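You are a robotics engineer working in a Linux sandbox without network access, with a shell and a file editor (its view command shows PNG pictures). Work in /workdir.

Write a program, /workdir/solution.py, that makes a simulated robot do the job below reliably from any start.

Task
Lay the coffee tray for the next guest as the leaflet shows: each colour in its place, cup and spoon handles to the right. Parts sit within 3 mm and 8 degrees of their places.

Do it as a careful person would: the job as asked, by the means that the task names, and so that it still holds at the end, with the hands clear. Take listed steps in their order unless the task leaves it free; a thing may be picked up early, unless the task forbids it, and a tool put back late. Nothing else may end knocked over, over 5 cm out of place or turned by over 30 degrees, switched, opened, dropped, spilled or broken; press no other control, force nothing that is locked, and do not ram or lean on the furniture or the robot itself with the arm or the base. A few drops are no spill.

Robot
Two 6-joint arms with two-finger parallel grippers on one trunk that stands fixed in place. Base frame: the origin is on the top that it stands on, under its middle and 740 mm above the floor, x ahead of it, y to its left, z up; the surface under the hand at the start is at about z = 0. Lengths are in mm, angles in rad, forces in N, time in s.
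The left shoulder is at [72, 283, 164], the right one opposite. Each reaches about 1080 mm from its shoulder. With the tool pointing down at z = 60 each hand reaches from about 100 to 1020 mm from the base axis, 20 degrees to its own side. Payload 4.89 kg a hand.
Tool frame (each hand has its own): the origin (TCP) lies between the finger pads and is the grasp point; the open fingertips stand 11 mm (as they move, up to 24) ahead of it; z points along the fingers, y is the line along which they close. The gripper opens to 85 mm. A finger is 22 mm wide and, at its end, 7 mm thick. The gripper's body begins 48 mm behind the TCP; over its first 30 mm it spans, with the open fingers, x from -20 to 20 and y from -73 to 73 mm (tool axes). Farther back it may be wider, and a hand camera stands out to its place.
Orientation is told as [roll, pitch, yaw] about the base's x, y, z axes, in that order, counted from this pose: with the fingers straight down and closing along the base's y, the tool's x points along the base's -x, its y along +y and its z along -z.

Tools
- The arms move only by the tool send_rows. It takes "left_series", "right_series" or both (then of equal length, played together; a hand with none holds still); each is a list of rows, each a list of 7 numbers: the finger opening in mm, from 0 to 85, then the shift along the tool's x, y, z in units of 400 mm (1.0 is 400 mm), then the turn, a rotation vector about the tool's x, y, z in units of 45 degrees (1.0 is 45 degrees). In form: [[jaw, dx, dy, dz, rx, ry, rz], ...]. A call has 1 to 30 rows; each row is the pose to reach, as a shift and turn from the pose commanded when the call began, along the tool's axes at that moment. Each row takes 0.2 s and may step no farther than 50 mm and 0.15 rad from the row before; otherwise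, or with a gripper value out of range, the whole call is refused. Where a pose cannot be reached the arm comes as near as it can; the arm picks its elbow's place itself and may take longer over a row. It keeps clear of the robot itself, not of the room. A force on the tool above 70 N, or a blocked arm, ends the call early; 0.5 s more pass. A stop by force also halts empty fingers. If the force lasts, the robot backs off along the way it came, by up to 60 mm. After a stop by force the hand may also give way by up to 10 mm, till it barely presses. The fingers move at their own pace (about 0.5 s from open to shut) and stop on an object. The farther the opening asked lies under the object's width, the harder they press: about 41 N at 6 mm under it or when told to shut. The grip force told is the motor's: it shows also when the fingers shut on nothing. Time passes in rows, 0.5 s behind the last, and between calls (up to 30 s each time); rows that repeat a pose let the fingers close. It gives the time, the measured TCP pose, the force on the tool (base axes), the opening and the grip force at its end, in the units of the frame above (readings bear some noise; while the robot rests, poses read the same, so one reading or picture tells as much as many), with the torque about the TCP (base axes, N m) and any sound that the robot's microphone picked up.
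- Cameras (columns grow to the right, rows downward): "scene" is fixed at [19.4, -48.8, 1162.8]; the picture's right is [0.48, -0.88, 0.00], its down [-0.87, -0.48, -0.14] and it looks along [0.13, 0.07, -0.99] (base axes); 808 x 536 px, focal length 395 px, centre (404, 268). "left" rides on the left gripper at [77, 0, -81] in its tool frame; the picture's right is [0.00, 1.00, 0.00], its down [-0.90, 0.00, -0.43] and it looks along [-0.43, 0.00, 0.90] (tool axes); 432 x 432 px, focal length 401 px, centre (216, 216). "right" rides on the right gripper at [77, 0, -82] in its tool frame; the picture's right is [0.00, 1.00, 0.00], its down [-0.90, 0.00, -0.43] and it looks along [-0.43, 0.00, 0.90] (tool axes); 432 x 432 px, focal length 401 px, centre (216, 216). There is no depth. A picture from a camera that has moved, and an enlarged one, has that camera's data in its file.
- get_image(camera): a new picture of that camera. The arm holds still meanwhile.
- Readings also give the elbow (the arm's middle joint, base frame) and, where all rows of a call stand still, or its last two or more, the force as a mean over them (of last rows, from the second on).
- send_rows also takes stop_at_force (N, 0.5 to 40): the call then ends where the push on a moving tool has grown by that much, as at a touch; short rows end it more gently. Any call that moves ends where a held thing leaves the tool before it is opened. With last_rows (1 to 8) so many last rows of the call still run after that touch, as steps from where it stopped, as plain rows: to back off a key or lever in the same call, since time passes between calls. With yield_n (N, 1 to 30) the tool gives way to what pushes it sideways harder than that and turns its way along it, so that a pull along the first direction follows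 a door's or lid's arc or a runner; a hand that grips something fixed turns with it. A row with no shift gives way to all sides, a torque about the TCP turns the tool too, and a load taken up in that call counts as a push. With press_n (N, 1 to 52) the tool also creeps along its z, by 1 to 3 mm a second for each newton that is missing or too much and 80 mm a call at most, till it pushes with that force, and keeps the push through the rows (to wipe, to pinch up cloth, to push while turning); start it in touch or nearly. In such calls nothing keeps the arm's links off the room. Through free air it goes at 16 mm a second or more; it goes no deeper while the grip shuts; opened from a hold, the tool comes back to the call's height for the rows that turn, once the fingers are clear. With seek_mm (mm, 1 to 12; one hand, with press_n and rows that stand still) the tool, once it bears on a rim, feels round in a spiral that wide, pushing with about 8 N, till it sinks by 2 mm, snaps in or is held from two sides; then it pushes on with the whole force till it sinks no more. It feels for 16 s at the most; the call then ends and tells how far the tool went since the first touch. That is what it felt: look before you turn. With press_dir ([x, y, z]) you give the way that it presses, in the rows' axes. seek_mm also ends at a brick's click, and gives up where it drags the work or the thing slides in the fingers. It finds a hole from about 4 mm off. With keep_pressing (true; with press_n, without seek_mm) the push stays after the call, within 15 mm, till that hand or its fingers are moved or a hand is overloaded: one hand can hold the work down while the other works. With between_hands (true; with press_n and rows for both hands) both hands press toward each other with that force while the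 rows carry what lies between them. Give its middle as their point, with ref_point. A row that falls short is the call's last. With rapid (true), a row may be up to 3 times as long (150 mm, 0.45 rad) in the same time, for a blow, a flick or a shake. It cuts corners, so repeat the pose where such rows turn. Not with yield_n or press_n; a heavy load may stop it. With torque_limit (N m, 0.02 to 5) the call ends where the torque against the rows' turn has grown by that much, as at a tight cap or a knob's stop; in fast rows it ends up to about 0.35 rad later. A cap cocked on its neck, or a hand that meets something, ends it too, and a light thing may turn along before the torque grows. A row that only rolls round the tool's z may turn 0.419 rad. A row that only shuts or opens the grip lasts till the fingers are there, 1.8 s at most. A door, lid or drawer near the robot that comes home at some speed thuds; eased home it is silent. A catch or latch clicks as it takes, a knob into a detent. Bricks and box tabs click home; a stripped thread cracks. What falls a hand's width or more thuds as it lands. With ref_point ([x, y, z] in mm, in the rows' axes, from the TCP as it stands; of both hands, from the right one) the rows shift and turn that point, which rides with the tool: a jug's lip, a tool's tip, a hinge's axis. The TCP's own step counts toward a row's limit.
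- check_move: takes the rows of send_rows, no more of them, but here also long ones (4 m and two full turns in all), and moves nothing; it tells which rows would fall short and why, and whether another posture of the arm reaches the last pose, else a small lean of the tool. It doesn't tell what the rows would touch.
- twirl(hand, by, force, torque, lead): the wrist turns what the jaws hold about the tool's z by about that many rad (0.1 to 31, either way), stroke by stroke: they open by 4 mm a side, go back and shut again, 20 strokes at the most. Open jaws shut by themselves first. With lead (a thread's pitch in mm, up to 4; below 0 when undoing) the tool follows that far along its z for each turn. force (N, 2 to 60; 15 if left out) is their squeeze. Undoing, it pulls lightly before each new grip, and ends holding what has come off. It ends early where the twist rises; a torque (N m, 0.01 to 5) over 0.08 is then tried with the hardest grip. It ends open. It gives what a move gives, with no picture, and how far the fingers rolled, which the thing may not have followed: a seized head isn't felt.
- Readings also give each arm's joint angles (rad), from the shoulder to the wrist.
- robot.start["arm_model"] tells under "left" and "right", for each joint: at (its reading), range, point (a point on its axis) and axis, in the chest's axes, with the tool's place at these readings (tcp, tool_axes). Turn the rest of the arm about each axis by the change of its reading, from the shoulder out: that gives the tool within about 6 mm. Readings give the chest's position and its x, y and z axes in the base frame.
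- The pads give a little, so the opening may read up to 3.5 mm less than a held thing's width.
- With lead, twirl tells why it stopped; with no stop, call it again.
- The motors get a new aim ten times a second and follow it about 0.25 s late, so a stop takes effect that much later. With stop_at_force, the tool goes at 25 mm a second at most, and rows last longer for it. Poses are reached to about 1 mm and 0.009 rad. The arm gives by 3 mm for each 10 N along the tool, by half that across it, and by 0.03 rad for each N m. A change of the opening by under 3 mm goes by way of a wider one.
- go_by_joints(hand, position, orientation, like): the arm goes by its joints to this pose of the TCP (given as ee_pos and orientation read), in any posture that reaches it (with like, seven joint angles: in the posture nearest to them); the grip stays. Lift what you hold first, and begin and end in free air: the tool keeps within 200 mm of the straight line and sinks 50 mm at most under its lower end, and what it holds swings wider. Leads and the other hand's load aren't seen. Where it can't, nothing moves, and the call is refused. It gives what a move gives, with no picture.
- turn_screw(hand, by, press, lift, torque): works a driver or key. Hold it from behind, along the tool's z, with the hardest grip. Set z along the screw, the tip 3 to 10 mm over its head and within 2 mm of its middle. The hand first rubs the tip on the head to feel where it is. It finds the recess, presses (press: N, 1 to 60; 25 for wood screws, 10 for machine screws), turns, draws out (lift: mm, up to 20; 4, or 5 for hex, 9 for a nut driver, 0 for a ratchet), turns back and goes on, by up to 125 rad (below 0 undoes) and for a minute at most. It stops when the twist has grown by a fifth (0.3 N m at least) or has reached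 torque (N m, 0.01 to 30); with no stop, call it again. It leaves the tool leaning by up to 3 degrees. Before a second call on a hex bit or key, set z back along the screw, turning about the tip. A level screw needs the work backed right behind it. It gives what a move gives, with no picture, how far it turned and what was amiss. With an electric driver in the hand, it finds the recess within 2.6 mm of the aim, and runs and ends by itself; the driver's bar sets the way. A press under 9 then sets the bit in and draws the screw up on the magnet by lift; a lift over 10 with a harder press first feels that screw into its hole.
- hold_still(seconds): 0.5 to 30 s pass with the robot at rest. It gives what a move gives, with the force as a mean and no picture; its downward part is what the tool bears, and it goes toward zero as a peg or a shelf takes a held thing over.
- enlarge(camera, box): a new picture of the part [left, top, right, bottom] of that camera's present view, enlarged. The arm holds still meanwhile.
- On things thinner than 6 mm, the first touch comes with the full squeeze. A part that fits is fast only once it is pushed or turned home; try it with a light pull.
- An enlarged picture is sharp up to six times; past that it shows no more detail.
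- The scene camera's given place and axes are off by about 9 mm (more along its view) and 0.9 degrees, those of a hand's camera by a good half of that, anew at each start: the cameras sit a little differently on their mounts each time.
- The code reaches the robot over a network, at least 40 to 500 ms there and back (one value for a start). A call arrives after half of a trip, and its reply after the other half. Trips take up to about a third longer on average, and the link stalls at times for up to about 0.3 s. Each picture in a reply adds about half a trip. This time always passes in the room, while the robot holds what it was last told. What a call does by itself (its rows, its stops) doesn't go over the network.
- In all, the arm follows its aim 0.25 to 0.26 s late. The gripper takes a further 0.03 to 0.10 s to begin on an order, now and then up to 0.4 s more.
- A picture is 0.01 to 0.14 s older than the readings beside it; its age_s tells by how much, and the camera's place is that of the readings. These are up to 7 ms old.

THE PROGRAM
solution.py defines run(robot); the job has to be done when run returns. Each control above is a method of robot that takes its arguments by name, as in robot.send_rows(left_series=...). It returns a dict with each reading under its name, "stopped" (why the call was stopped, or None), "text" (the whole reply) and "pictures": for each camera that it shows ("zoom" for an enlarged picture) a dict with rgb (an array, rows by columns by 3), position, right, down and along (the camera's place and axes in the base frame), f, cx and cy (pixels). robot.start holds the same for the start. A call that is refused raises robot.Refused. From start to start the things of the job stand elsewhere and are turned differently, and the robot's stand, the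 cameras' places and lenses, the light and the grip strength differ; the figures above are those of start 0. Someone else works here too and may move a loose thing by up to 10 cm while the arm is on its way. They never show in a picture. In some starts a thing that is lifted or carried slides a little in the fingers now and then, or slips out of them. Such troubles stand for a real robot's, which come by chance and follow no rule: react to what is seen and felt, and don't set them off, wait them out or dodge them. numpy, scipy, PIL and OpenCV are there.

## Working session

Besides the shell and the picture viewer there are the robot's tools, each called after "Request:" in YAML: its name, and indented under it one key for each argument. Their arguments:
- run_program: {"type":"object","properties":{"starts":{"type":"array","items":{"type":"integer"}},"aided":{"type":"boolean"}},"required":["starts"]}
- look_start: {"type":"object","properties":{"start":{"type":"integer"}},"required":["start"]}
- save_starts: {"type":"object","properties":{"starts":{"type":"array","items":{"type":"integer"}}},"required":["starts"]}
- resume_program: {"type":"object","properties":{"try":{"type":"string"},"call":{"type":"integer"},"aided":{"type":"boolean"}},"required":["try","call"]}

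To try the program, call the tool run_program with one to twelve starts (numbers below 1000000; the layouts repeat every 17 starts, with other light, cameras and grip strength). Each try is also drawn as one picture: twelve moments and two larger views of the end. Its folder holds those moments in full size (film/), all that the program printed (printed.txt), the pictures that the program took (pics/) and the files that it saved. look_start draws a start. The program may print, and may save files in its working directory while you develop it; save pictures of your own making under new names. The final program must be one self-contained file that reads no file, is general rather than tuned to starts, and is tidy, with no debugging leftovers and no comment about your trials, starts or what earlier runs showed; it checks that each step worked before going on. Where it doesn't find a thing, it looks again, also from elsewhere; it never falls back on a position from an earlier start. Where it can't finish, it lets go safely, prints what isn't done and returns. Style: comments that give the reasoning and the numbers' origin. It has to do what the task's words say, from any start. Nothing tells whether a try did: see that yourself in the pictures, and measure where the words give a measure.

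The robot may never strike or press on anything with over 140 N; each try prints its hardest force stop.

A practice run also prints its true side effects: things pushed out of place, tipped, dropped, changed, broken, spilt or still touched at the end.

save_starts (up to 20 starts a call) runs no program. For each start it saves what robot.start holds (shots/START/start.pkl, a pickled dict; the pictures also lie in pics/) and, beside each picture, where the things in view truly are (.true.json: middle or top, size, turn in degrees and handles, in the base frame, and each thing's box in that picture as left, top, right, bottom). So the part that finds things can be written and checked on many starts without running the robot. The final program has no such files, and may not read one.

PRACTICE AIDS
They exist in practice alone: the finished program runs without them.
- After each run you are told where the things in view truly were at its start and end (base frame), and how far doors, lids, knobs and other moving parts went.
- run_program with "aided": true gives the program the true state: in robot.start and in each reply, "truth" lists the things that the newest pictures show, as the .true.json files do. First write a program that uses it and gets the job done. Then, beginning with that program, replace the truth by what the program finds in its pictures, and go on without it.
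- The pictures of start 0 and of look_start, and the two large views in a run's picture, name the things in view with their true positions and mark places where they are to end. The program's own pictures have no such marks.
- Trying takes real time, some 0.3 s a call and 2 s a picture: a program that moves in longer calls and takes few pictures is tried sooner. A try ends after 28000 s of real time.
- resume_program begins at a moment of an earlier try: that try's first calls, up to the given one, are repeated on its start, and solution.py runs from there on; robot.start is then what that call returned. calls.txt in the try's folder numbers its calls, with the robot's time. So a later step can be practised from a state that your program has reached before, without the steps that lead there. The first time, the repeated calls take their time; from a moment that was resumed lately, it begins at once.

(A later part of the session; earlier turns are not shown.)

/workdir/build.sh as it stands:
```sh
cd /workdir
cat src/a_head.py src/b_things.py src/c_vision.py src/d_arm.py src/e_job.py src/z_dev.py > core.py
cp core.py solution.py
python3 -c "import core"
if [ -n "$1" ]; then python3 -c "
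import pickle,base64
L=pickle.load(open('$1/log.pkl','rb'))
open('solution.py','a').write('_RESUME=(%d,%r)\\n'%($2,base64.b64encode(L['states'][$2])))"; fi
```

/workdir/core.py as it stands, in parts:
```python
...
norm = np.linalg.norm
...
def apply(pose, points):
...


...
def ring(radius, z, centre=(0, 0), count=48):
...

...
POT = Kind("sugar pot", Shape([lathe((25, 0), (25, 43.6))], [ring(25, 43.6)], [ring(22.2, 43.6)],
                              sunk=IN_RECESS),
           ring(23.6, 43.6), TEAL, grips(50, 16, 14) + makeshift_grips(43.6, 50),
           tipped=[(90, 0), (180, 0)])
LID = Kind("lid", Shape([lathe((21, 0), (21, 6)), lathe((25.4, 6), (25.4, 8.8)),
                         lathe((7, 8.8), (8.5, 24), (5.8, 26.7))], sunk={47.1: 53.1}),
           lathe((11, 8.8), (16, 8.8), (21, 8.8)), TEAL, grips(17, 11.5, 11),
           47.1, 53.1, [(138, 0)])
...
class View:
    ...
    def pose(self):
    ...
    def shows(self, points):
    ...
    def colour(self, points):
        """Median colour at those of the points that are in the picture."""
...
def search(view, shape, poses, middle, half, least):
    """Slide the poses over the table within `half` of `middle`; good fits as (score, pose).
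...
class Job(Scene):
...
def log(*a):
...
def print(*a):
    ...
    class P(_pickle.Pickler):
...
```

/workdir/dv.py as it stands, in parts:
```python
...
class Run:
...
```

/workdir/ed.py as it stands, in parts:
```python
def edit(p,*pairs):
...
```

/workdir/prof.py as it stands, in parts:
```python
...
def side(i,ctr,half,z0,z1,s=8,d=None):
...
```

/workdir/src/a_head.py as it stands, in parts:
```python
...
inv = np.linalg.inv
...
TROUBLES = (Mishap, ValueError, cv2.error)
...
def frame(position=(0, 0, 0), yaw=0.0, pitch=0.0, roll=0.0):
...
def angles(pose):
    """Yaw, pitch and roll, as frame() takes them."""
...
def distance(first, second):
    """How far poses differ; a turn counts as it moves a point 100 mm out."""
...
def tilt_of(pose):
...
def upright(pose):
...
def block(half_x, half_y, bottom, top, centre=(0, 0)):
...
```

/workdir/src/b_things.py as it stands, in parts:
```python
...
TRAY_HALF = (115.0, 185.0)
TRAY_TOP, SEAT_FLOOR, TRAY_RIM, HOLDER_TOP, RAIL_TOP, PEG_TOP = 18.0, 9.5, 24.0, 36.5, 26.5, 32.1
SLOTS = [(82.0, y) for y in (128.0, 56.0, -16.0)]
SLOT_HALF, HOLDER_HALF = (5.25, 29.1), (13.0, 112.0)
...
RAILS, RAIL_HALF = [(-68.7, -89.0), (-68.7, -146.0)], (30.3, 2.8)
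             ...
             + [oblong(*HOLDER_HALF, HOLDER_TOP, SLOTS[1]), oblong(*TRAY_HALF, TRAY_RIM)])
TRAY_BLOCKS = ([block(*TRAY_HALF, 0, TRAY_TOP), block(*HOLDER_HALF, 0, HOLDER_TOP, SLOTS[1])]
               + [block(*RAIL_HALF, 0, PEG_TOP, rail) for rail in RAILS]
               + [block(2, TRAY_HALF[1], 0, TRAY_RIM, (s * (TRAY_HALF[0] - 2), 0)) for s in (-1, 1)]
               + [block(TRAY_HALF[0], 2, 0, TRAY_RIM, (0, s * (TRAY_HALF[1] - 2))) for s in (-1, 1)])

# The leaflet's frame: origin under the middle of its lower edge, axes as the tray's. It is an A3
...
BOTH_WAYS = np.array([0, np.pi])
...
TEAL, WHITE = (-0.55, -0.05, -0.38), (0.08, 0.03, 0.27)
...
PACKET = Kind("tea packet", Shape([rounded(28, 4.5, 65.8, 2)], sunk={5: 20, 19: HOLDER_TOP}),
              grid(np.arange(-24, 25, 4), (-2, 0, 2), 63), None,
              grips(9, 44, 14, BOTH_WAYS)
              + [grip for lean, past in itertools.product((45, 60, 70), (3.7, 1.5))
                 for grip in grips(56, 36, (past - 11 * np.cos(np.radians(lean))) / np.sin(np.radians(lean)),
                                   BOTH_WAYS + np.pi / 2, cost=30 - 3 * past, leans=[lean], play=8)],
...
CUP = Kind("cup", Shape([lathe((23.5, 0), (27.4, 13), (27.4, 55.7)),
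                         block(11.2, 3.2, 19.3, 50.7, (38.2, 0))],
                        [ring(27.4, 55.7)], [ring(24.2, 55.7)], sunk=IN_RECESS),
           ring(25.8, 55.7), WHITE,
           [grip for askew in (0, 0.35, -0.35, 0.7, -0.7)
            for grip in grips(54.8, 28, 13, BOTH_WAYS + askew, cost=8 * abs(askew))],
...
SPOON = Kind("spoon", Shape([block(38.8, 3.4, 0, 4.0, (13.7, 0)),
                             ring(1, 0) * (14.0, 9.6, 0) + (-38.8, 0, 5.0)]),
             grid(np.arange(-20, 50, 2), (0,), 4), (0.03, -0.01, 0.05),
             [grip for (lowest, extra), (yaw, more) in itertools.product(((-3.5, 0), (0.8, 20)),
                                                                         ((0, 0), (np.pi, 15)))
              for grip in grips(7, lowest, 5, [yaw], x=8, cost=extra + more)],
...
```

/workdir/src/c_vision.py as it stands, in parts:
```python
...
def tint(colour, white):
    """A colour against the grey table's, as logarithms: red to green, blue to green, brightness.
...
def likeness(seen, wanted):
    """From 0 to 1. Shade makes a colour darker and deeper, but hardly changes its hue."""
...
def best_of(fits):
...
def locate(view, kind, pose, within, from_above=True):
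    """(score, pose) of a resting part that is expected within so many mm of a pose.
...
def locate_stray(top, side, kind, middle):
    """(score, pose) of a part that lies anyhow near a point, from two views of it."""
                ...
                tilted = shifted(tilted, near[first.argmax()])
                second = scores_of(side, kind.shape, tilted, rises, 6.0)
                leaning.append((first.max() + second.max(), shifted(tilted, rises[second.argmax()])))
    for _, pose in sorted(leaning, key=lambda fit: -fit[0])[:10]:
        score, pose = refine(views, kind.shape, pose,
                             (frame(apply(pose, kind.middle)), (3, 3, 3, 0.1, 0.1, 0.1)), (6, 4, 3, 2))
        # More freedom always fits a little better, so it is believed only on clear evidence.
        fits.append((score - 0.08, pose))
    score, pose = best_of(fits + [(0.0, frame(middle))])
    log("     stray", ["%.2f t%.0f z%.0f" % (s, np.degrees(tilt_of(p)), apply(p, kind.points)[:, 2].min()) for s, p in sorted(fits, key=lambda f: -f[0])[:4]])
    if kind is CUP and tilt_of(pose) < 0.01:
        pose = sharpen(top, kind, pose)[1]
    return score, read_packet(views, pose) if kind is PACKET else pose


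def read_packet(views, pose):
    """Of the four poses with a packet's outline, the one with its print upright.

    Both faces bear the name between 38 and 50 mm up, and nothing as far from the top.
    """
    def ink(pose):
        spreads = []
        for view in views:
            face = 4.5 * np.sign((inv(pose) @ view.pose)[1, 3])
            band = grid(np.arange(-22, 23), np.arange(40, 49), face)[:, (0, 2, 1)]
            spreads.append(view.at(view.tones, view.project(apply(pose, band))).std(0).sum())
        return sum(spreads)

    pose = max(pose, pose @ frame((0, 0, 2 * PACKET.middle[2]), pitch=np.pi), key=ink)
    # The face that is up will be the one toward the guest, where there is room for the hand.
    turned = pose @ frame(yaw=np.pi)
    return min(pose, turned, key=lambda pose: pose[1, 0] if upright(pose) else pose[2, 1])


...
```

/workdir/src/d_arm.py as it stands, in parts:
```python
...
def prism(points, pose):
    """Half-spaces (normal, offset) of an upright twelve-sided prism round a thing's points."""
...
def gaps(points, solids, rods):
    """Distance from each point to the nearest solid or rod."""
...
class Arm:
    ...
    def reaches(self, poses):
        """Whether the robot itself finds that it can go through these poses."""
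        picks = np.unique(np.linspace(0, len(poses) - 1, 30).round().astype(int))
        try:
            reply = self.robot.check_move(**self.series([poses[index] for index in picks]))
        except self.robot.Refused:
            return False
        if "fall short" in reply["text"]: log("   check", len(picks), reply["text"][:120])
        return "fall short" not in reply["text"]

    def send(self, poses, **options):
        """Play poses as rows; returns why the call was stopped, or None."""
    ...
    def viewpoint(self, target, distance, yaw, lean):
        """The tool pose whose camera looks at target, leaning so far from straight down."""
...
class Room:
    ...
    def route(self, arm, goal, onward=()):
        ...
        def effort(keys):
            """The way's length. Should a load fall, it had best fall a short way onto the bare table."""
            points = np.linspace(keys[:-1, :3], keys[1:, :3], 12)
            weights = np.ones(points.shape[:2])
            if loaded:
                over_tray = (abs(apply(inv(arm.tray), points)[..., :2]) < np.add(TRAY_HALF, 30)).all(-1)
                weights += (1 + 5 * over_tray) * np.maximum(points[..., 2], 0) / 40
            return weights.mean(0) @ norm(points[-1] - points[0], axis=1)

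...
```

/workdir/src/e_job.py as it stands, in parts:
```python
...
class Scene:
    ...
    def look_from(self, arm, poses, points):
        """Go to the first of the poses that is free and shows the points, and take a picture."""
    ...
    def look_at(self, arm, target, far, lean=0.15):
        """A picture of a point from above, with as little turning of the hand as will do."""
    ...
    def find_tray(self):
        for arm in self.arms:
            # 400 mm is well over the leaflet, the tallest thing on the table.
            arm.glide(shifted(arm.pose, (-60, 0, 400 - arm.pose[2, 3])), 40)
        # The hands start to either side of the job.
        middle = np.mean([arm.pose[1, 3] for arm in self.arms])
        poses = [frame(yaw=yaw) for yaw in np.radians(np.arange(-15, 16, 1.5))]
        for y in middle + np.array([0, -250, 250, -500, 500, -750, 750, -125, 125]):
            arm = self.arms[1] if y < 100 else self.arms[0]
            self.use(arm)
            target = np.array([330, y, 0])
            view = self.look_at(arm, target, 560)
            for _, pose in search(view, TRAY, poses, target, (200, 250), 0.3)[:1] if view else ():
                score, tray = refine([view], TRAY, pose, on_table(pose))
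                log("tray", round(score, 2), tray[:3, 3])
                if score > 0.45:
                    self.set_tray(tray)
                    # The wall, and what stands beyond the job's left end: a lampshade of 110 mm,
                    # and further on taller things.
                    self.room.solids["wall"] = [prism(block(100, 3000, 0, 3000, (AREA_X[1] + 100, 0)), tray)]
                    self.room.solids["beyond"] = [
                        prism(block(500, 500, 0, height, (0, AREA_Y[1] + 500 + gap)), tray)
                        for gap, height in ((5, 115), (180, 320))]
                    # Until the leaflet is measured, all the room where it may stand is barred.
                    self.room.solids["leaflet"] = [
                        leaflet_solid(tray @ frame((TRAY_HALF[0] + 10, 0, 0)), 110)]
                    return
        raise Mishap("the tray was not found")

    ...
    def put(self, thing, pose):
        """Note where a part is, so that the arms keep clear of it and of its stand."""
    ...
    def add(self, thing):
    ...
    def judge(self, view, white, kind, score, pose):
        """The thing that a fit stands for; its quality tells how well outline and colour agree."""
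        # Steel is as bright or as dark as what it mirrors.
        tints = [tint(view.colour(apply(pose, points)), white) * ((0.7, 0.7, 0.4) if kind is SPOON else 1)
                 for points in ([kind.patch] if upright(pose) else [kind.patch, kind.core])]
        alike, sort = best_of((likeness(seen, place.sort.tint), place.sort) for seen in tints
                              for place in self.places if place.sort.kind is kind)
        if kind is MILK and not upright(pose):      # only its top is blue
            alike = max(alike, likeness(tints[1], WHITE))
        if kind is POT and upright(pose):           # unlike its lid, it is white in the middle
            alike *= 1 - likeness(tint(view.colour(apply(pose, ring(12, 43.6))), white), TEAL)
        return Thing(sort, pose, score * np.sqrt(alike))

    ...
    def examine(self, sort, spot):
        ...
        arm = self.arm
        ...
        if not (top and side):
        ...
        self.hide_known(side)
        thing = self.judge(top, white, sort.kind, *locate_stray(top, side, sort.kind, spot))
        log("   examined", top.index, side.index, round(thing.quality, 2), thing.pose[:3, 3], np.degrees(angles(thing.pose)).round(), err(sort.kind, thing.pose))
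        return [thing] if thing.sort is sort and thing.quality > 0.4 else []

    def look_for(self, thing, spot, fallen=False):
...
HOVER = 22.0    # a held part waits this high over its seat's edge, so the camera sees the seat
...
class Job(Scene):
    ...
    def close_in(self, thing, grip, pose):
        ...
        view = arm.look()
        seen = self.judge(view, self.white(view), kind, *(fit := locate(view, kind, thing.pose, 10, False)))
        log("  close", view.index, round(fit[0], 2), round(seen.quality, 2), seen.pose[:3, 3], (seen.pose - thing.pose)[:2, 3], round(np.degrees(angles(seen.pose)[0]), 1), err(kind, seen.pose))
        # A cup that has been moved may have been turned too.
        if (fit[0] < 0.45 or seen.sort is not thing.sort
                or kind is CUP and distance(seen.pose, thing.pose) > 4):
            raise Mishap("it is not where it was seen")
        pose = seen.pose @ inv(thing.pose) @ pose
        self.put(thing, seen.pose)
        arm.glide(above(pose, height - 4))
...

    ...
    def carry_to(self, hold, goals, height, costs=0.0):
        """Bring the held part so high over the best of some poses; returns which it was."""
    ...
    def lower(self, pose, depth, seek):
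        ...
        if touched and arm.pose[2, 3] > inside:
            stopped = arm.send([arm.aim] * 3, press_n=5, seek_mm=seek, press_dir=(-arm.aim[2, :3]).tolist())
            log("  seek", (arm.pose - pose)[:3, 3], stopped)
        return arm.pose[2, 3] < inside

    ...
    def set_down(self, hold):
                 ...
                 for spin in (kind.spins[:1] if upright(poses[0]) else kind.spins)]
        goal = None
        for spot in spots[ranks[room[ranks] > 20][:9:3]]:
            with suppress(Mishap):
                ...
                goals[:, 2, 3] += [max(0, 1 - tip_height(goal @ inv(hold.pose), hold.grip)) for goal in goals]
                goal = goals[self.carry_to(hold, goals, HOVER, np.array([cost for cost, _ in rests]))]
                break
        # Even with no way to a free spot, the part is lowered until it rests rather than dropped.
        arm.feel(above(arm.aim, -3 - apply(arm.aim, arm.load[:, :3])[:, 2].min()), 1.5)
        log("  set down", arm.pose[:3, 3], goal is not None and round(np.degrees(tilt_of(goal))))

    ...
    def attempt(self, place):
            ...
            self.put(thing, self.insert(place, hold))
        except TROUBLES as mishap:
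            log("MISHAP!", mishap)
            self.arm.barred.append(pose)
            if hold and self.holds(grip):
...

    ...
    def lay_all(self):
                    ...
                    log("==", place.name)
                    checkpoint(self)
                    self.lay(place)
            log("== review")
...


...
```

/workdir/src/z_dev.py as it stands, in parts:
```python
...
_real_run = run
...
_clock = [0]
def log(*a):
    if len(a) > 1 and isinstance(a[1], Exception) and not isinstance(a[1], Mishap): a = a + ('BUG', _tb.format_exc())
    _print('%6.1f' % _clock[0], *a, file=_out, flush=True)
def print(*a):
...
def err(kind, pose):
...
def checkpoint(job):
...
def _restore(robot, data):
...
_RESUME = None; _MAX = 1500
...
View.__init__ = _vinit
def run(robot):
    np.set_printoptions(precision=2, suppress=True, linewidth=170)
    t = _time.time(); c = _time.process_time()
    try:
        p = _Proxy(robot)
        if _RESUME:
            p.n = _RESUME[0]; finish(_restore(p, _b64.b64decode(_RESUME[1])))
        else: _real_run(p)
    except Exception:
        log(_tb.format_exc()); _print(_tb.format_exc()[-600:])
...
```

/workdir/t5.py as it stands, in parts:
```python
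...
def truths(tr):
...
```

```bash
cd /workdir && sh build.sh && sed -n 1,40p t5.py && cat > t50.py <<'EOF'
from t5 import *
import glob
# colour in the middle of the pot's top (true pose) in every logged view that shows it
rows=[]
for d in ['014_start2','014_start3','014_start4','014_start5','017_start1','017_start6','017_start7','017_start8','019_start9','020_start3','022_start5']:
    r=Run('runs/'+d)
    for i,v in enumerate(r.views):
        if not v['truth'] or v['tray'] is None: continue
        T=[t for t in v['truth'] if t['name']=='sugar pot']
        if not T: continue
        if not ({'inspect','close_in','insert','examine'}&set(v['caller'])): continue
        TT=truths(v['truth']);P=[p for k,p in TT if k is POT];Lid=[p for k,p in TT if k is LID]
        if not P: continue
        p=P[0]
        if Lid and norm(Lid[0][:2,3]-p[:2,3])<30: continue
        V=r.V(i)
        if norm(V.pose[:3,3]-p[:3,3])>300 or not V.shows(apply(p,ring(12,43.6))).all(): continue
        white=np.median(V.rgb,axis=(0,1))
        c=V.colour(apply(p,ring(12,43.6)));rim=V.colour(apply(p,ring(23.6,43.6)))
        print(d,i,v['caller'][-3],'tilt',T[0].get('tilt'),'mid',c.round(),round(float(np.log((c[0]+20)/(c[1]+20))),2),'rim',round(float(np.log((rim[0]+20)/(rim[1]+20))),2))
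EOF
timeout 500 python3 t50.py | head -90
```

```text
from dv import *
KINDS={'tea packet':PACKET,'coffee capsule':CAPSULE,'milk pot':MILK,'sugar pot':POT,'sugar pot lid':LID,'espresso cup':CUP,'espresso spoon':SPOON}
def truths(tr):
    out=[]
    th=tr['things'] if isinstance(tr,dict) else tr
    for t in th:
        k=KINDS.get(t['name'])
        if not k: continue
        c=np.array(t['centre'],float);y=np.radians(t['yaw'])
        if k is CUP: c[:2]-=11.5*np.array([np.cos(y),np.sin(y)])
        c[2]=t['foot_top_z'][0]
        out.append((k,frame(c,y)))
    return out
PAN={PACKET:[(.33,-1.65,-.76),(-.8,-.9,-1.23),(1.47,-.22,-1.31)],CAPSULE:[(.65,.88,-1.08),(-.62,.52,-1.05),(.85,-1.1,-1.12),(.18,-.1,-1.9)]}
if __name__=='__main__':
  for s in (1,10,15):
    r=Run('runs/006_start%d'%s)
    for i in r.idx('survey'):
        V=r.V(i);T=truths(r.views[i]['truth'])
        cam=V.pose;mid=cam[:3,3]-cam[:3,2]*cam[2,3]/cam[2,2]
        tray=r.tray[r.views[i]['arm']]
        cells=grid(np.arange(-330,330,15),np.arange(-500,500,15));cells=apply(tray,cells[(abs(cells[:,:2])>TRAY_HALF).any(1)&(cells[:,0]<130)])
        white=V.colour(cells)
        t0=time.time();out=[]
        for k,_ in STEPS:
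            poses=[frame((0,0,{PACKET:5,SPOON:13}[k]),-np.pi/2+a) for a in(-.1,-.05,0,.05,.1)] if k.stand else [frame()]
            want=[k.tint] if k.tint else [np.array(c)*(1,1,1)+(0,0,.65) for c in PAN[k]]
            for sc,p in search(V,Shape(CUP.shape.hulls,CUP.shape.faces[:1],CUP.shape.holes,True) if k is CUP else k.shape,poses,mid,(280,280),0.4):
                loc=apply(inv(tray),p[:3,3])
                if (abs(loc[:2])<TRAY_HALF).all() or not(AREA_X[0]<loc[0]<AREA_X[1] and AREA_Y[0]<loc[1]<AREA_Y[1]): continue
                d=[(norm(p[:2,3]-q[:2,3]),kk,q) for kk,q in T];d=min(d,key=lambda x:x[0]) if d else (99,None)
                ok=d[0]<7 and d[1] is k
                t=tint(V.colour(apply(p,k.patch)),white);lk=max(likeness(t,w) for w in want)
                if not ok and not lk>.2: continue
                h=''
                if k is CUP: p,h=turn_handle(V,p);h='h%.2f'%h
                sc2,p=refine(V,k.shape,p,on_table(p,not k.round),(3,2))
                t=tint(V.colour(apply(p,k.patch)),white);lk=max(likeness(t,w) for w in want)
                if ok: out.append('OK %s %.2f lk%.2f %s d%.1f %s'%(k.name,sc2,lk,t,norm(p[:2,3]-d[2][:2,3]),h+('' if k.round else ' a%.0f'%np.degrees(wrap(angles(p)[0]-angles(d[2])[0])))))
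                elif sc2>.5 and lk>.2: out.append('   x %s %.2f lk%.2f (%s) %s %s'%(k.name,sc2,lk,d[1].name if d[0]<25 else '',V.project(p[:3,3]).round(),h))
   0.0 PRINT 014_start3 69 attempt tilt 0 mid [38. 38. 27.] 0.0 rim -0.24
014_start3 69 attempt tilt 0 mid [38. 38. 27.] 0.0 rim -0.24
   0.0 PRINT 014_start3 70 look_at tilt 0 mid [102. 110.  85.] -0.07 rim -0.71
014_start3 70 look_at tilt 0 mid [102. 110.  85.] -0.07 rim -0.71
   0.0 PRINT 014_start4 86 attempt tilt 0 mid [26. 26. 18.] 0.0 rim -0.13
014_start4 86 attempt tilt 0 mid [26. 26. 18.] 0.0 rim -0.13
   0.0 PRINT 014_start4 87 look_at tilt 0 mid [84. 90. 71.] -0.05 rim -0.73
014_start4 87 look_at tilt 0 mid [84. 90. 71.] -0.05 rim -0.73
   0.0 PRINT 014_start5 78 attempt tilt 1 mid [40. 41. 30.] -0.02 rim -0.23
014_start5 78 attempt tilt 1 mid [40. 41. 30.] -0.02 rim -0.23
   0.0 PRINT 014_start5 79 look_at tilt 0 mid [105. 115.  94.] -0.08 rim -0.89
014_start5 79 look_at tilt 0 mid [105. 115.  94.] -0.08 rim -0.89
   0.0 PRINT 017_start1 59 attempt tilt 0 mid [66. 74. 61.] -0.09 rim -0.41
017_start1 59 attempt tilt 0 mid [66. 74. 61.] -0.09 rim -0.41
   0.0 PRINT 017_start1 60 attempt tilt 0 mid [34. 34. 26.] -0.01 rim -0.99
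017_start1 60 attempt tilt 0 mid [34. 34. 26.] -0.01 rim -0.99
   0.0 PRINT 017_start1 61 look_at tilt 0 mid [ 93. 104.  84.] -0.09 rim -0.7
017_start1 61 look_at tilt 0 mid [ 93. 104.  84.] -0.09 rim -0.7
   0.0 PRINT 017_start6 52 attempt tilt 0 mid [31. 34. 28.] -0.06 rim -0.31
017_start6 52 attempt tilt 0 mid [31. 34. 28.] -0.06 rim -0.31
   0.0 PRINT 017_start6 53 attempt tilt 0 mid [34. 36. 27.] -0.05 rim -0.11
017_start6 53 attempt tilt 0 mid [34. 36. 27.] -0.05 rim -0.11
   0.0 PRINT 017_start6 54 look_at tilt 0 mid [102. 112.  93.] -0.07 rim -0.82
017_start6 54 look_at tilt 0 mid [102. 112.  93.] -0.07 rim -0.82
   0.0 PRINT 017_start7 56 attempt tilt 0 mid [47. 52. 44.] -0.07 rim -0.55
017_start7 56 attempt tilt 0 mid [47. 52. 44.] -0.07 rim -0.55
   0.0 PRINT 017_start7 57 attempt tilt 0 mid [29. 34. 24.] -0.09 rim -0.2
017_start7 57 attempt tilt 0 mid [29. 34. 24.] -0.09 rim -0.2
   0.0 PRINT 017_start7 58 look_at tilt 0 mid [79. 89. 73.] -0.1 rim -0.91
017_start7 58 look_at tilt 0 mid [79. 89. 73.] -0.1 rim -0.91
   0.0 PRINT 017_start8 63 attempt tilt 0 mid [36. 43. 34.] -0.12 rim -0.43
017_start8 63 attempt tilt 0 mid [36. 43. 34.] -0.12 rim -0.43
   0.0 PRINT 017_start8 64 attempt tilt 0 mid [37. 44. 34.] -0.12 rim -0.62
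017_start8 64 attempt tilt 0 mid [37. 44. 34.] -0.12 rim -0.62
   0.0 PRINT 017_start8 65 look_at tilt 0 mid [112. 120.  98.] -0.07 rim -0.6
017_start8 65 look_at tilt 0 mid [112. 120.  98.] -0.07 rim -0.6
   0.0 PRINT 019_start9 54 attempt tilt 0 mid [38. 40. 34.] -0.03 rim -0.74
019_start9 54 attempt tilt 0 mid [38. 40. 34.] -0.03 rim -0.74
   0.0 PRINT 019_start9 55 attempt tilt 0 mid [44. 52. 40.] -0.11 rim -0.62
019_start9 55 attempt tilt 0 mid [44. 52. 40.] -0.11 rim -0.62
   0.0 PRINT 019_start9 56 look_at tilt 0 mid [123. 134. 109.] -0.07 rim -0.68
019_start9 56 look_at tilt 0 mid [123. 134. 109.] -0.07 rim -0.68
   0.0 PRINT 020_start3 86 attempt tilt 0 mid [42. 46. 36.] -0.07 rim -0.49
020_start3 86 attempt tilt 0 mid [42. 46. 36.] -0.07 rim -0.49
   0.0 PRINT 020_start3 88 look_at tilt 90 mid [42. 94. 72.] -0.6 rim -0.55
020_start3 88 look_at tilt 90 mid [42. 94. 72.] -0.6 rim -0.55
   0.0 PRINT 020_start3 89 examine tilt 90 mid [ 55. 116.  88.] -0.6 rim -0.62
020_start3 89 examine tilt 90 mid [ 55. 116.  88.] -0.6 rim -0.62
   0.0 PRINT 020_start3 104 look_at tilt 90 mid [ 50. 118.  90.] -0.67 rim -0.63
020_start3 104 look_at tilt 90 mid [ 50. 118.  90.] -0.67 rim -0.63
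   0.0 PRINT 020_start3 105 examine tilt 90 mid [38. 96. 73.] -0.7 rim -0.27
020_start3 105 examine tilt 90 mid [38. 96. 73.] -0.7 rim -0.27
   0.0 PRINT 020_start3 279 look_at tilt 90 mid [36. 96. 72.] -0.72 rim -0.66
020_start3 279 look_at tilt 90 mid [36. 96. 72.] -0.72 rim -0.66
   0.0 PRINT 020_start3 280 examine tilt 90 mid [ 50. 120.  92.] -0.7 rim -0.42
020_start3 280 examine tilt 90 mid [ 50. 120.  92.] -0.7 rim -0.42
   0.0 PRINT 020_start3 283 look_at tilt 90 mid [42. 78. 58.] -0.46 rim -0.38
020_start3 283 look_at tilt 90 mid [42. 78. 58.] -0.46 rim -0.38
   0.0 PRINT 020_start3 284 examine tilt 90 mid [ 44. 112.  85.] -0.71 rim -0.59
020_start3 284 examine tilt 90 mid [ 44. 112.  85.] -0.71 rim -0.59
   0.0 PRINT 022_start5 35 attempt tilt 0 mid [38. 40. 31.] -0.02 rim -0.55
022_start5 35 attempt tilt 0 mid [38. 40. 31.] -0.02 rim -0.55
   0.0 PRINT 022_start5 37 look_at tilt 90 mid [ 52. 105.  82.] -0.54 rim -0.54
022_start5 37 look_at tilt 90 mid [ 52. 105.  82.] -0.54 rim -0.54
   0.0 PRINT 022_start5 38 examine tilt 90 mid [ 69. 158. 139.] -0.7 rim -0.69
022_start5 38 examine tilt 90 mid [ 69. 158. 139.] -0.7 rim -0.69
   0.0 PRINT 022_start5 39 attempt tilt 90 mid [ 54. 102.  80.] -0.5 rim -0.43
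022_start5 39 attempt tilt 90 mid [ 54. 102.  80.] -0.5 rim -0.43
   0.0 PRINT 022_start5 40 attempt tilt 179 mid [ 92. 189. 197.] -0.63 rim -0.75
022_start5 40 attempt tilt 179 mid [ 92. 189. 197.] -0.63 rim -0.75
   0.0 PRINT 022_start5 41 look_at tilt 180 mid [ 33. 110.  90.] -0.9 rim -0.57
022_start5 41 look_at tilt 180 mid [ 33. 110.  90.] -0.9 rim -0.57
   0.0 PRINT 022_start5 45 examine tilt 180 mid [ 57. 121.  96.] -0.6 rim -0.56
022_start5 45 examine tilt 180 mid [ 57. 121.  96.] -0.6 rim -0.56
   0.0 PRINT 022_start5 65 examine tilt 180 mid [ 75. 153. 144.] -0.6 rim -0.63
022_start5 65 examine tilt 180 mid [ 75. 153. 144.] -0.6 rim -0.63
   0.0 PRINT 022_start5 86 look_at tilt 180 mid [ 58. 160. 149.] -0.85 rim -0.68
022_start5 86 look_at tilt 180 mid [ 58. 160. 149.] -0.85 rim -0.68
   0.0 PRINT 022_start5 87 examine tilt 180 mid [ 62. 136. 106.] -0.64 rim -0.57
022_start5 87 examine tilt 180 mid [ 62. 136. 106.] -0.64 rim -0.57
```

```bash
cd /workdir && cat > t51.py <<'EOF'
import re,glob
rows=[]
for f in sorted(glob.glob('runs/0[12]*/dev.txt')):
    L=open(f).read().split('\n');cur=''
    for i,l in enumerate(L):
        if '== ' in l: cur=l.split('== ')[1]
        if 'examined' in l:
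            s=re.search(r"\['([\d.]+) t(\d+) z(-?\d+)",L[i-1])
            if not s: continue
            q=float(l.split()[4])
            e=[float(x) for x in re.search(r'TRUE-est \[([^]]*)\]',l).group(1).split()] if 'TRUE' in l else [99]
            ok=max(map(abs,e))<12
            if ok or float(s.group(1))>0.4: rows.append((cur.split()[0],'TRUE ' if ok else 'false',float(s.group(1)),q,int(s.group(2)),int(s.group(3)),f[5:15]))
import itertools
for k,g in itertools.groupby(sorted(rows),key=lambda r:r[:2]):
    print(k,' '.join('%.2f/%.2f(t%d z%d)'%r[2:6] for r in g))
EOF
python3 t51.py
```

```text
('capsule', 'TRUE ') 0.81/0.79(t104 z0) 0.88/0.67(t0 z18) 0.88/0.74(t0 z18) 0.91/0.88(t0 z0)
('cup', 'TRUE ') 0.62/0.61(t89 z-5) 0.76/0.70(t0 z0) 0.77/0.68(t0 z0) 0.79/0.75(t0 z0) 0.81/0.76(t0 z0) 0.82/0.79(t0 z0) 0.82/0.80(t0 z0) 0.84/0.83(t0 z0) 0.85/0.78(t0 z10)
('cup', 'false') 0.68/0.68(t54 z-8)
('lid', 'TRUE ') 0.63/0.57(t22 z5) 0.71/0.68(t154 z-2) 0.72/0.65(t27 z3)
('milk', 'TRUE ') 0.93/0.75(t0 z0) 0.96/0.93(t0 z0)
('spoon', 'TRUE ') 0.51/0.24(t46 z11) 0.55/0.38(t26 z19) 0.56/0.55(t66 z21) 0.59/0.55(t13 z3) 0.65/0.46(t0 z0) 0.68/0.63(t0 z0) 0.72/0.50(t0 z18) 0.74/0.42(t0 z0) 0.81/0.60(t0 z13) 0.83/0.61(t0 z13)
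('spoon', 'false') 0.41/0.27(t0 z0) 0.41/0.31(t0 z0) 0.41/0.31(t0 z0) 0.45/0.37(t54 z23) 0.46/0.27(t24 z-8) 0.46/0.36(t55 z-6) 0.49/0.35(t60 z8)
('sugar', 'TRUE ') 0.56/0.40(t90 z0) 0.65/0.29(t90 z0) 0.82/0.69(t90 z18)
('sugar', 'false') 0.46/0.07(t90 z0)
('tea', 'TRUE ') 0.64/0.58(t110 z15) 0.74/0.71(t20 z19) 0.81/0.70(t0 z0) 0.93/0.91(t90 z0) 0.93/0.92(t90 z0) 0.94/0.83(t0 z19) 0.96/0.89(t0 z19)
```

```bash
cd /workdir && cat > x5.py <<'EOF'
from ed import *
edit('src/c_vision.py',
'''    score, pose = best_of(fits + [(0.0, frame(middle))])
''','''    fits = [fit for fit in fits if apply(fit[1], kind.points)[:, 2].min() > -6]     # not in the table
    score, pose = best_of(fits + [(0.0, frame(middle))])
''',
'''def read_packet(views, pose):''','''def upended(kind, pose):
    return pose @ frame((0, 0, 2 * kind.middle[2]), pitch=np.pi)


def shows_inside(view, pot):
    """Whether the pot's mouth shows its white inside; its foot and lid have half as much red as green."""
    red, green, _ = view.colour(apply(pot, ring(12, 43.6)))
    return red + 20 > 0.75 * (green + 20)


def read_packet(views, pose):''',
'''    pose = max(pose, pose @ frame((0, 0, 2 * PACKET.middle[2]), pitch=np.pi), key=ink)''',
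'''    pose = max(pose, upended(PACKET, pose), key=ink)''')
edit('src/d_arm.py',
'''            """The way's length. Should a load fall, it had best fall a short way onto the bare table."""''',
'''            """The way's length. Should a load fall, it had best fall a short way onto the open table,
            not onto the tray or into the gap behind it."""''',
'''                over_tray = (abs(apply(inv(arm.tray), points)[..., :2]) < np.add(TRAY_HALF, 30)).all(-1)
                weights += (1 + 5 * over_tray) * np.maximum(points[..., 2], 0) / 40''',
'''                x, y, z = np.moveaxis(apply(inv(arm.tray), points), -1, 0)
                awkward = (x > -TRAY_HALF[0] - 30) & (abs(y) < TRAY_HALF[1] + 30)
                weights += (1 + 5 * awkward) * np.maximum(z, 0) / 40''',
'''        if "fall short" in reply["text"]: log("   check", len(picks), reply["text"][:120])
''','''        log("   check", len(picks), reply["text"][:120]) if "fall short" in reply["text"] else None
''')
edit('src/e_job.py',
'''        if kind is POT and upright(pose):           # unlike its lid, it is white in the middle
            alike *= 1 - likeness(tint(view.colour(apply(pose, ring(12, 43.6))), white), TEAL)
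''','''        if kind is POT and upright(pose):
            alike *= shows_inside(view, pose)
''',
'''        thing = self.judge(top, white, sort.kind, *locate_stray(top, side, sort.kind, spot))
        log("   examined", top.index, side.index, round(thing.quality, 2), thing.pose[:3, 3], np.degrees(angles(thing.pose)).round(), err(sort.kind, thing.pose))
        return [thing] if thing.sort is sort and thing.quality > 0.4 else []
''','''        score, pose = locate_stray(top, side, kind, spot)
        log("   examined", top.index, side.index, round(self.judge(top, white, kind, score, pose).quality, 2), pose[:3, 3], np.degrees(angles(pose)).round(), err(kind, pose))
        # The tray's rim is a bright strip like a spoon's handle, but no spoon can rest along it.
        rim = [prism(points, self.tray) for points in TRAY_RIMS]
        if score < 0.5 or kind is SPOON and gaps(pose[None, :3, 3] * (1, 1, 0), rim, [])[0] < 5:
            return []
        thing = self.judge(top, white, kind, score, self.read_pot(pose) if kind is POT else pose)
        return [thing] if thing.sort is sort and thing.quality > 0.22 else []

    def read_pot(self, pose):
        """The pot's outline is the same either way up, so look at one of its ends."""
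        middle, axis = apply(pose, POT.middle), np.arctan2(pose[1, 2], pose[0, 2])
        view = self.look_from(self.arm, [self.arm.viewpoint(middle, 220, axis + end + askew, 0.6)
                                         for askew in (0, 0.6, -0.6) for end in BOTH_WAYS], middle[None])
        if view is None:
            return pose
        away, toward = sorted((pose, upended(POT, pose)), key=lambda pose: (inv(pose) @ view.pose)[2, 3])
        log("   pot end", view.index, shows_inside(view, toward))
        return toward if shows_inside(view, toward) else away
''',
'''        arm = self.arm
        top = self.look_at(arm, spot, 220)''','''        arm, kind = self.arm, sort.kind
        top = self.look_at(arm, spot, 220)''',
'''        seen = self.judge(view, self.white(view), kind, *(fit := locate(view, kind, thing.pose, 10, False)))
        log("  close", view.index, round(fit[0], 2),''','''        score, found = locate(view, kind, thing.pose, 10, False)
        seen = self.judge(view, self.white(view), kind, score, found)
        log("  close", view.index, round(score, 2),''',
'''        if (fit[0] < 0.45 or seen.sort is not thing.sort
                or kind is CUP and distance(seen.pose, thing.pose) > 4):''',
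'''        if score < 0.45 or seen.sort is not thing.sort or kind is CUP and distance(found, thing.pose) > 4:''',
'''        pose = seen.pose @ inv(thing.pose) @ pose
        self.put(thing, seen.pose)''','''        pose = found @ inv(thing.pose) @ pose
        self.put(thing, found)''',
'''            stopped = arm.send([arm.aim] * 3, press_n=5, seek_mm=seek, press_dir=(-arm.aim[2, :3]).tolist())
            log("  seek", (arm.pose - pose)[:3, 3], stopped)''',
'''            arm.send([arm.aim] * 3, press_n=5, seek_mm=seek, press_dir=(-arm.aim[2, :3]).tolist())
            log("  seek", (arm.pose - pose)[:3, 3])''',
'''        goal = None
        for spot in''','''        for spot in''',
'''                goal = goals[self.carry_to(hold, goals, HOVER, np.array([cost for cost, _ in rests]))]
''','''                self.carry_to(hold, goals, HOVER, np.array([cost for cost, _ in rests]))
''',
'''arm.pose[:3, 3], goal is not None and round(np.degrees(tilt_of(goal))))''','''arm.pose[:3, 3], round(np.degrees(tilt_of(arm.pose @ hold.pose))))''',
'''        except TROUBLES as mishap:
            log("MISHAP!", mishap)
''','''        except TROUBLES:
            log("MISHAP!", _sys.exc_info()[1])
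''',
'''                    checkpoint(self)
''','''                    log(checkpoint(self))
''',
'''            checkpoint(self)
            self.review''','''            log(checkpoint(self))
            self.review''',
'''def run(robot):
    job = Job(robot)
    finish(job)


def finish(job):
''','''def run(robot):
    job = Job(robot)
''')
edit('src/b_things.py',
'''TRAY_BLOCKS = ([block(*TRAY_HALF, 0, TRAY_TOP), block(*HOLDER_HALF, 0, HOLDER_TOP, SLOTS[1])]
               + [block(*RAIL_HALF, 0, PEG_TOP, rail) for rail in RAILS]
               + [block(2, TRAY_HALF[1], 0, TRAY_RIM, (s * (TRAY_HALF[0] - 2), 0)) for s in (-1, 1)]
               + [block(TRAY_HALF[0], 2, 0, TRAY_RIM, (0, s * (TRAY_HALF[1] - 2))) for s in (-1, 1)])
''','''TRAY_RIMS = ([block(2, TRAY_HALF[1], 0, TRAY_RIM, (s * (TRAY_HALF[0] - 2), 0)) for s in (-1, 1)]
             + [block(TRAY_HALF[0], 2, 0, TRAY_RIM, (0, s * (TRAY_HALF[1] - 2))) for s in (-1, 1)])
TRAY_BLOCKS = ([block(*TRAY_HALF, 0, TRAY_TOP), block(*HOLDER_HALF, 0, HOLDER_TOP, SLOTS[1])]
               + [block(*RAIL_HALF, 0, PEG_TOP, rail) for rail in RAILS] + TRAY_RIMS)
''')
edit('src/z_dev.py',
'''def log(*a):
''','''def log(*a):
    if a == (None,): return
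''',
'''            p.n = _RESUME[0]; finish(_restore(p, _b64.b64decode(_RESUME[1])))
        else: _real_run(p)
''','''            p.n = _RESUME[0]; _job = _restore(p, _b64.b64decode(_RESUME[1])); globals()['Job'] = lambda robot: _job
        _real_run(p)
''')
EOF
python3 x5.py && sh build.sh && cat > final.sh <<'EOF'
cd /workdir
cat src/a_head.py src/b_things.py src/c_vision.py src/d_arm.py src/e_job.py | grep -v '^ *log(' > final.py
python3 -c "import final"
EOF
sh final.sh; python3 -m pyflakes final.py 2>&1 | head; grep -n "log(" final.py; wc -l final.py; awk 'length>110' final.py | wc -l; sed -n '/def checkpoint/,/^def _restore/p' src/z_dev.py
```

```text
python3.13: No module named pyflakes
568:    logs = np.log((colour / white + 0.2) / 1.2)
1950 final.py
7
def checkpoint(job):
    if __name__ == 'core': return
    robot = job.arms[0].robot
    class P(_pickle.Pickler):
        def persistent_id(s, o):
            if o is robot: return 'robot'
            for k, v in _NAMED.items():
                if v is o: return k
    f = _io.BytesIO(); P(f).dump(job); _LOG['states'][robot.n] = f.getvalue(); log('   checkpoint', robot.n)
def _restore(robot, data):
```

Request:
run_program:
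  starts: [11,12,13,14]

```text
start 11: the program ran to its end; ended at 757 s after 398 calls; force stops 0; side effects: none; picture: runs/023_start11/film.png
truly, at the start (base frame, mm): tea packet middle [378.0, -290.0, 38.0], turned -90.0 degrees; tea packet middle [423.0, -290.0, 38.0], turned -90.0 degrees; tea packet middle [333.0, -290.0, 38.0], turned -90.0 degrees; coffee capsule middle [266.0, -428.0, 15.0], turned -60.0 degrees; coffee capsule middle [491.0, -406.0, 15.0], turned 118.0 degrees; coffee capsule middle [121.0, -95.0, 15.0], turned -90.0 degrees; coffee capsule middle [122.0, -253.0, 15.0], turned -98.0 degrees; milk pot middle [493.0, -257.0, 14.0], turned 41.0 degrees; milk pot middle [182.0, -129.0, 14.0], turned -102.0 degrees; sugar pot middle [524.0, 331.0, 22.0], turned -140.0 degrees; sugar pot lid middle [542.0, 446.0, 14.0], turned 19.0 degrees; espresso cup middle [435.0, 454.0, 28.0], turned 145.0 degrees; leaflet middle [601.0, 43.0, 133.0], turned -93.0 degrees; coffee tray middle [356.0, 40.0, 19.0], turned -90.0 degrees
truly, at the end (base frame, mm): tea packet middle [437.0, 167.0, 52.0], turned -90.0 degrees; tea packet middle [437.0, 94.0, 52.0], turned -90.0 degrees; tea packet middle [437.0, 24.0, 52.0], turned -90.0 degrees; coffee capsule middle [366.0, 178.0, 24.0], turned 30.0 degrees; coffee capsule middle [367.0, 127.0, 24.0], turned 179.0 degrees; coffee capsule middle [367.0, 74.0, 24.0], turned -122.0 degrees; coffee capsule middle [367.0, 22.0, 24.0], turned -82.0 degrees; milk pot middle [352.0, -48.0, 23.0], turned 71.0 degrees; milk pot middle [352.0, -102.0, 23.0], turned -103.0 degrees; sugar pot middle [421.0, -86.0, 31.0], turned 175.0 degrees; sugar pot lid middle [421.0, -85.0, 60.0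], turned -41.0 degrees; espresso cup middle [292.0, 157.0, 37.0], turned -90.0 degrees; espresso cup middle [292.0, 62.0, 37.0], turned -90.0 degrees; espresso spoon middle [270.0, -68.0, 28.0], turned -90.0 degrees; espresso spoon middle [303.0, -68.0, 28.0], turned -90.0 degrees
The tray is laid.
real 854 cpu 165 views 80

start 12: the program ran to its end; ended at 842 s after 424 calls; force stops 0; side effects: none; picture: runs/023_start12/film.png
truly, at the start (base frame, mm): tea packet middle [378.0, -390.0, 38.0], turned -90.0 degrees; tea packet middle [423.0, -390.0, 38.0], turned -90.0 degrees; tea packet middle [333.0, -390.0, 38.0], turned -90.0 degrees; coffee capsule middle [521.0, -407.0, 15.0], turned -95.0 degrees; coffee capsule middle [178.0, -529.0, 15.0], turned -148.0 degrees; coffee capsule middle [512.0, -470.0, 15.0], turned 101.0 degrees; milk pot middle [130.0, -42.0, 14.0], turned 11.0 degrees; milk pot middle [304.0, -499.0, 14.0], turned -115.0 degrees; sugar pot middle [153.0, 253.0, 22.0], turned -47.0 degrees; sugar pot lid middle [551.0, 261.0, 14.0], turned -136.0 degrees; espresso cup middle [234.0, 367.0, 28.0], turned 148.0 degrees; espresso spoon middle [257.0, 213.0, 15.0], turned -90.0 degrees; espresso spoon middle [293.0, 213.0, 15.0], turned -90.0 degrees; leaflet middle [614.0, -126.0, 133.0], turned -90.0 degrees; coffee tray middle [356.0, -60.0, 19.0], turned -90.0 degrees
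truly, at the end (base frame, mm): tea packet middle [439.0, 69.0, 52.0], turned -90.0 degrees; tea packet middle [438.0, -3.0, 52.0], turned -90.0 degrees; tea packet middle [438.0, -75.0, 52.0], turned -90.0 degrees; coffee capsule middle [367.0, 81.0, 24.0], turned -36.0 degrees; coffee capsule middle [367.0, 27.0, 24.0], turned -60.0 degrees; coffee capsule middle [368.0, -23.0, 24.0], turned 147.0 degrees; coffee capsule middle [368.0, -76.0, 24.0], turned 31.0 degrees; milk pot middle [353.0, -200.0, 23.0], turned -18.0 degrees; milk pot middle [353.0, -145.0, 23.0], turned -56.0 degrees; sugar pot middle [421.0, -186.0, 31.0], turned -46.0 degrees; sugar pot lid middle [421.0, -186.0, 60.0], turned 179.0 degrees; espresso cup middle [294.0, 59.0, 37.0], turned -90.0 degrees; espresso cup middle [294.0, -36.0, 37.0], turned -89.0 degrees; espresso spoon middle [270.0, -168.0, 28.0], turned -90.0 degrees; espresso spoon middle [304.0, -166.0, 28.0], turned -90.0 degrees
The tray is laid.
real 1106 cpu 290 views 89

start 13: the program ran to its end; ended at 738 s after 387 calls; force stops 0; side effects: none; picture: runs/023_start13/film.png
truly, at the start (base frame, mm): tea packet middle [378.0, -390.0, 38.0], turned -90.0 degrees; tea packet middle [423.0, -390.0, 38.0], turned -90.0 degrees; tea packet middle [333.0, -390.0, 38.0], turned -90.0 degrees; coffee capsule middle [393.0, -481.0, 15.0], turned 84.0 degrees; coffee capsule middle [444.0, -311.0, 15.0], turned -68.0 degrees; coffee capsule middle [561.0, -449.0, 15.0], turned -166.0 degrees; coffee capsule middle [262.0, -319.0, 15.0], turned -139.0 degrees; milk pot middle [538.0, -369.0, 14.0], turned -71.0 degrees; sugar pot middle [88.0, 101.0, 22.0], turned -49.0 degrees; sugar pot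 lid middle [489.0, 270.0, 14.0], turned 37.0 degrees; espresso cup middle [298.0, 384.0, 28.0], turned -177.0 degrees; espresso spoon middle [257.0, 213.0, 15.0], turned -90.0 degrees; leaflet middle [621.0, -75.0, 133.0], turned -91.0 degrees; coffee tray middle [356.0, -60.0, 19.0], turned -90.0 degrees
truly, at the end (base frame, mm): coffee capsule middle [365.0, 80.0, 24.0], turned 160.0 degrees; coffee capsule middle [367.0, 28.0, 24.0], turned -22.0 degrees; coffee capsule middle [366.0, -25.0, 24.0], turned -121.0 degrees; coffee capsule middle [367.0, -75.0, 24.0], turned -79.0 degrees; milk pot middle [351.0, -201.0, 23.0], turned -30.0 degrees; milk pot middle [353.0, -145.0, 23.0], turned -100.0 degrees; sugar pot middle [420.0, -184.0, 31.0], turned -18.0 degrees; sugar pot lid middle [420.0, -184.0, 60.0], turned -7.0 degrees; espresso cup middle [292.0, 58.0, 37.0], turned -90.0 degrees; espresso cup middle [292.0, -37.0, 37.0], turned -89.0 degrees; espresso spoon middle [269.0, -167.0, 28.0], turned -90.0 degrees; espresso spoon middle [302.0, -167.0, 28.0], turned -90.0 degrees
The tray is laid.
real 820 cpu 138 views 79

start 14: the program ran to its end; ended at 793 s after 415 calls; force stops 0; side effects: none; picture: runs/023_start14/film.png
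truly, at the start (base frame, mm): tea packet middle [378.0, -290.0, 38.0], turned -90.0 degrees; tea packet middle [423.0, -290.0, 38.0], turned -90.0 degrees; tea packet middle [333.0, -290.0, 38.0], turned -90.0 degrees; coffee capsule middle [163.0, -47.0, 15.0], turned 77.0 degrees; coffee capsule middle [451.0, -200.0, 15.0], turned 106.0 degrees; milk pot middle [93.0, -90.0, 14.0], turned -4.0 degrees; milk pot middle [177.0, -200.0, 14.0], turned 133.0 degrees; sugar pot middle [434.0, 308.0, 22.0], turned -91.0 degrees; sugar pot lid middle [579.0, 321.0, 14.0], turned -95.0 degrees; espresso cup middle [361.0, 303.0, 28.0], turned -94.0 degrees; espresso cup middle [545.0, 461.0, 28.0], turned 144.0 degrees; espresso spoon middle [257.0, 313.0, 15.0], turned -90.0 degrees; espresso spoon middle [293.0, 313.0, 15.0], turned -90.0 degrees; leaflet middle [594.0, 42.0, 133.0], turned -91.0 degrees; coffee tray middle [356.0, 40.0, 19.0], turned -90.0 degrees; lamp shade middle [438.0, 625.0, 54.0], turned -90.0 degrees
truly, at the end (base frame, mm): tea packet middle [438.0, 168.0, 52.0], turned -90.0 degrees; tea packet middle [439.0, 95.0, 52.0], turned -90.0 degrees; coffee capsule middle [368.0, 180.0, 24.0], turned 62.0 degrees; coffee capsule middle [368.0, 129.0, 24.0], turned 30.0 degrees; coffee capsule middle [369.0, 76.0, 24.0], turned 136.0 degrees; coffee capsule middle [367.0, 24.0, 24.0], turned 88.0 degrees; milk pot middle [353.0, -45.0, 23.0], turned -49.0 degrees; sugar pot middle [421.0, -85.0, 31.0], turned -136.0 degrees; espresso cup middle [294.0, 159.0, 37.0], turned -91.0 degrees; espresso cup middle [295.0, 64.0, 37.0], turned -90.0 degrees; espresso spoon middle [271.0, -67.0, 28.0], turned -90.0 degrees; espresso spoon middle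 [304.0, -67.0, 28.0], turned -90.0 degrees; light bulb middle [278.0, 775.0, 36.0], turned -90.0 degrees
The tray is laid.
real 915 cpu 197 views 85
```

```bash
cd /workdir && python3 sm.py 14 runs/023_start11 runs/023_start12 runs/023_start13 runs/023_start14; ls runs/023_start13 runs/023_start13/film; grep -E "TRAY MOVED|seek" runs/023_start13/dev.txt
```

```text
##### runs/023_start11 setup 131.1 end 756.5 seeks 3 refused 0
cap1| 268.0 TRAY MOVED [-1.75 -1.52] 0.34
cap3| 332.0 close 42 0.0 0.0 [119.93 -95.27 0. ] [0. 0.] -90.0
cap3| 332.0 MISHAP! it is not where it was seen
cap3| 337.4 seen 43 capsule 0.85 [ 68.32 -69.99]
##### runs/023_start12 setup 138.3 end 841.7 seeks 0 refused 0
tea1| 162.4 held 29 0.9 [-0.15 -0.75 5.87] [ 0. -0. 0.] 8.8
tea2| 193.5 held 32 0.93 [ 0.08 -0.62 3.95] [0. 0. 0.] 8.7
cap2| 310.8 held 41 0.48 [-3.4 0.55 8.75] [-0. -0. 0.] 26.4
cap4| 391.5 held 48 0.68 [-2.74 -0.75 5.37] [ 0. 0. -0.] 27.1
mil1| 429.4 held 52 0.85 [-0.17 -0.59 3.99] [ 0. -0. 0.] 36.7
cup1| 577.0 held 64 0.42 [0.27 0.28 0.22] [ 0. -0. -0.] 53.2
cup2| 657.0 laid cup 2 68 0.95 0.78 [0.26 0.02] -53.8
cup2| 659.4 laid cup 2 69 0.82 0.56 [0.35 0.4 ] -53.6
cup2| 662.1 lead 70 0.62 [292.83 -14.41 36.85] 0
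cup2| 699.0 examined 71 72 0.76 [294.63 -24.66 9.5 ] [-144. -0. 0.]
cup2| 699.0 MISHAP it does not sit in its place
cup2| 727.6 close 73 0.79 0.17 [294.86 -24.43 9.5 ] [0.22 0.23] -143.9
cup2| 737.6 held 74 0.46 [0.42 0.06 0.37] [ 0. 0. -0.] 53.5
##### runs/023_start13 setup 140.2 end 737.9 seeks 2 refused 0
tea2| 225.2 TRAY MOVED [-2.11 0.21] 0.26
##### runs/023_start14 setup 141.8 end 792.8 seeks 0 refused 6
tea3| 238.1 laid tea packet 3 37 0.91 0.26 [ 0.32 -0.52] -0.3
cap4| 364.9 close 47 0.0 0.0 [ 40.82 -266.04 0. ] [0. 0.] -90.0
cap4| 364.9 MISHAP! it is not where it was seen
cap4| 370.4 zoom 49 capsule 0.58 [ 80.23 -307.48] []
cap4| 370.4 seen 48 capsule 0.58 [ 80.23 -307.48]
cap4| 388.7 call 204 SAYS ["right hand out of reach, approached as far as the arm can: row 6 (row 6: the arm would meet the robot's bod
cap4| 388.7 MISHAP! the right hand fell short of its goal
cap4| 409.3 seen 50 capsule 0.9 [ 80.02 -307.6 ]
cup1| 634.9 held 67 0.46 [ 0.22 -0.18 -0.25] [ 0. -0. -0.] 53.2
spo2| 755.7 held 76 0.92 [-0.71 0.44 3.62] [-0. 0. 0.] 8.0
runs/023_start13:
calls.txt
dev.txt
film
film.png
log.pkl
pics
printed.txt
solution.py

runs/023_start13/film:
00_0s.png
01_37s.png
02_65s.png
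03_103s.png
04_137s.png
05_174s.png
06_233s.png
07_288s.png
08_361s.png
09_502s.png
10_625s.png
11_738s.png
 220.2   seek [ 0.34  0.84 -0.3 ]
 225.2 TRAY MOVED [-2.11  0.21] 0.26
 288.2   seek [-0.57 -0.84 -0.26]
```

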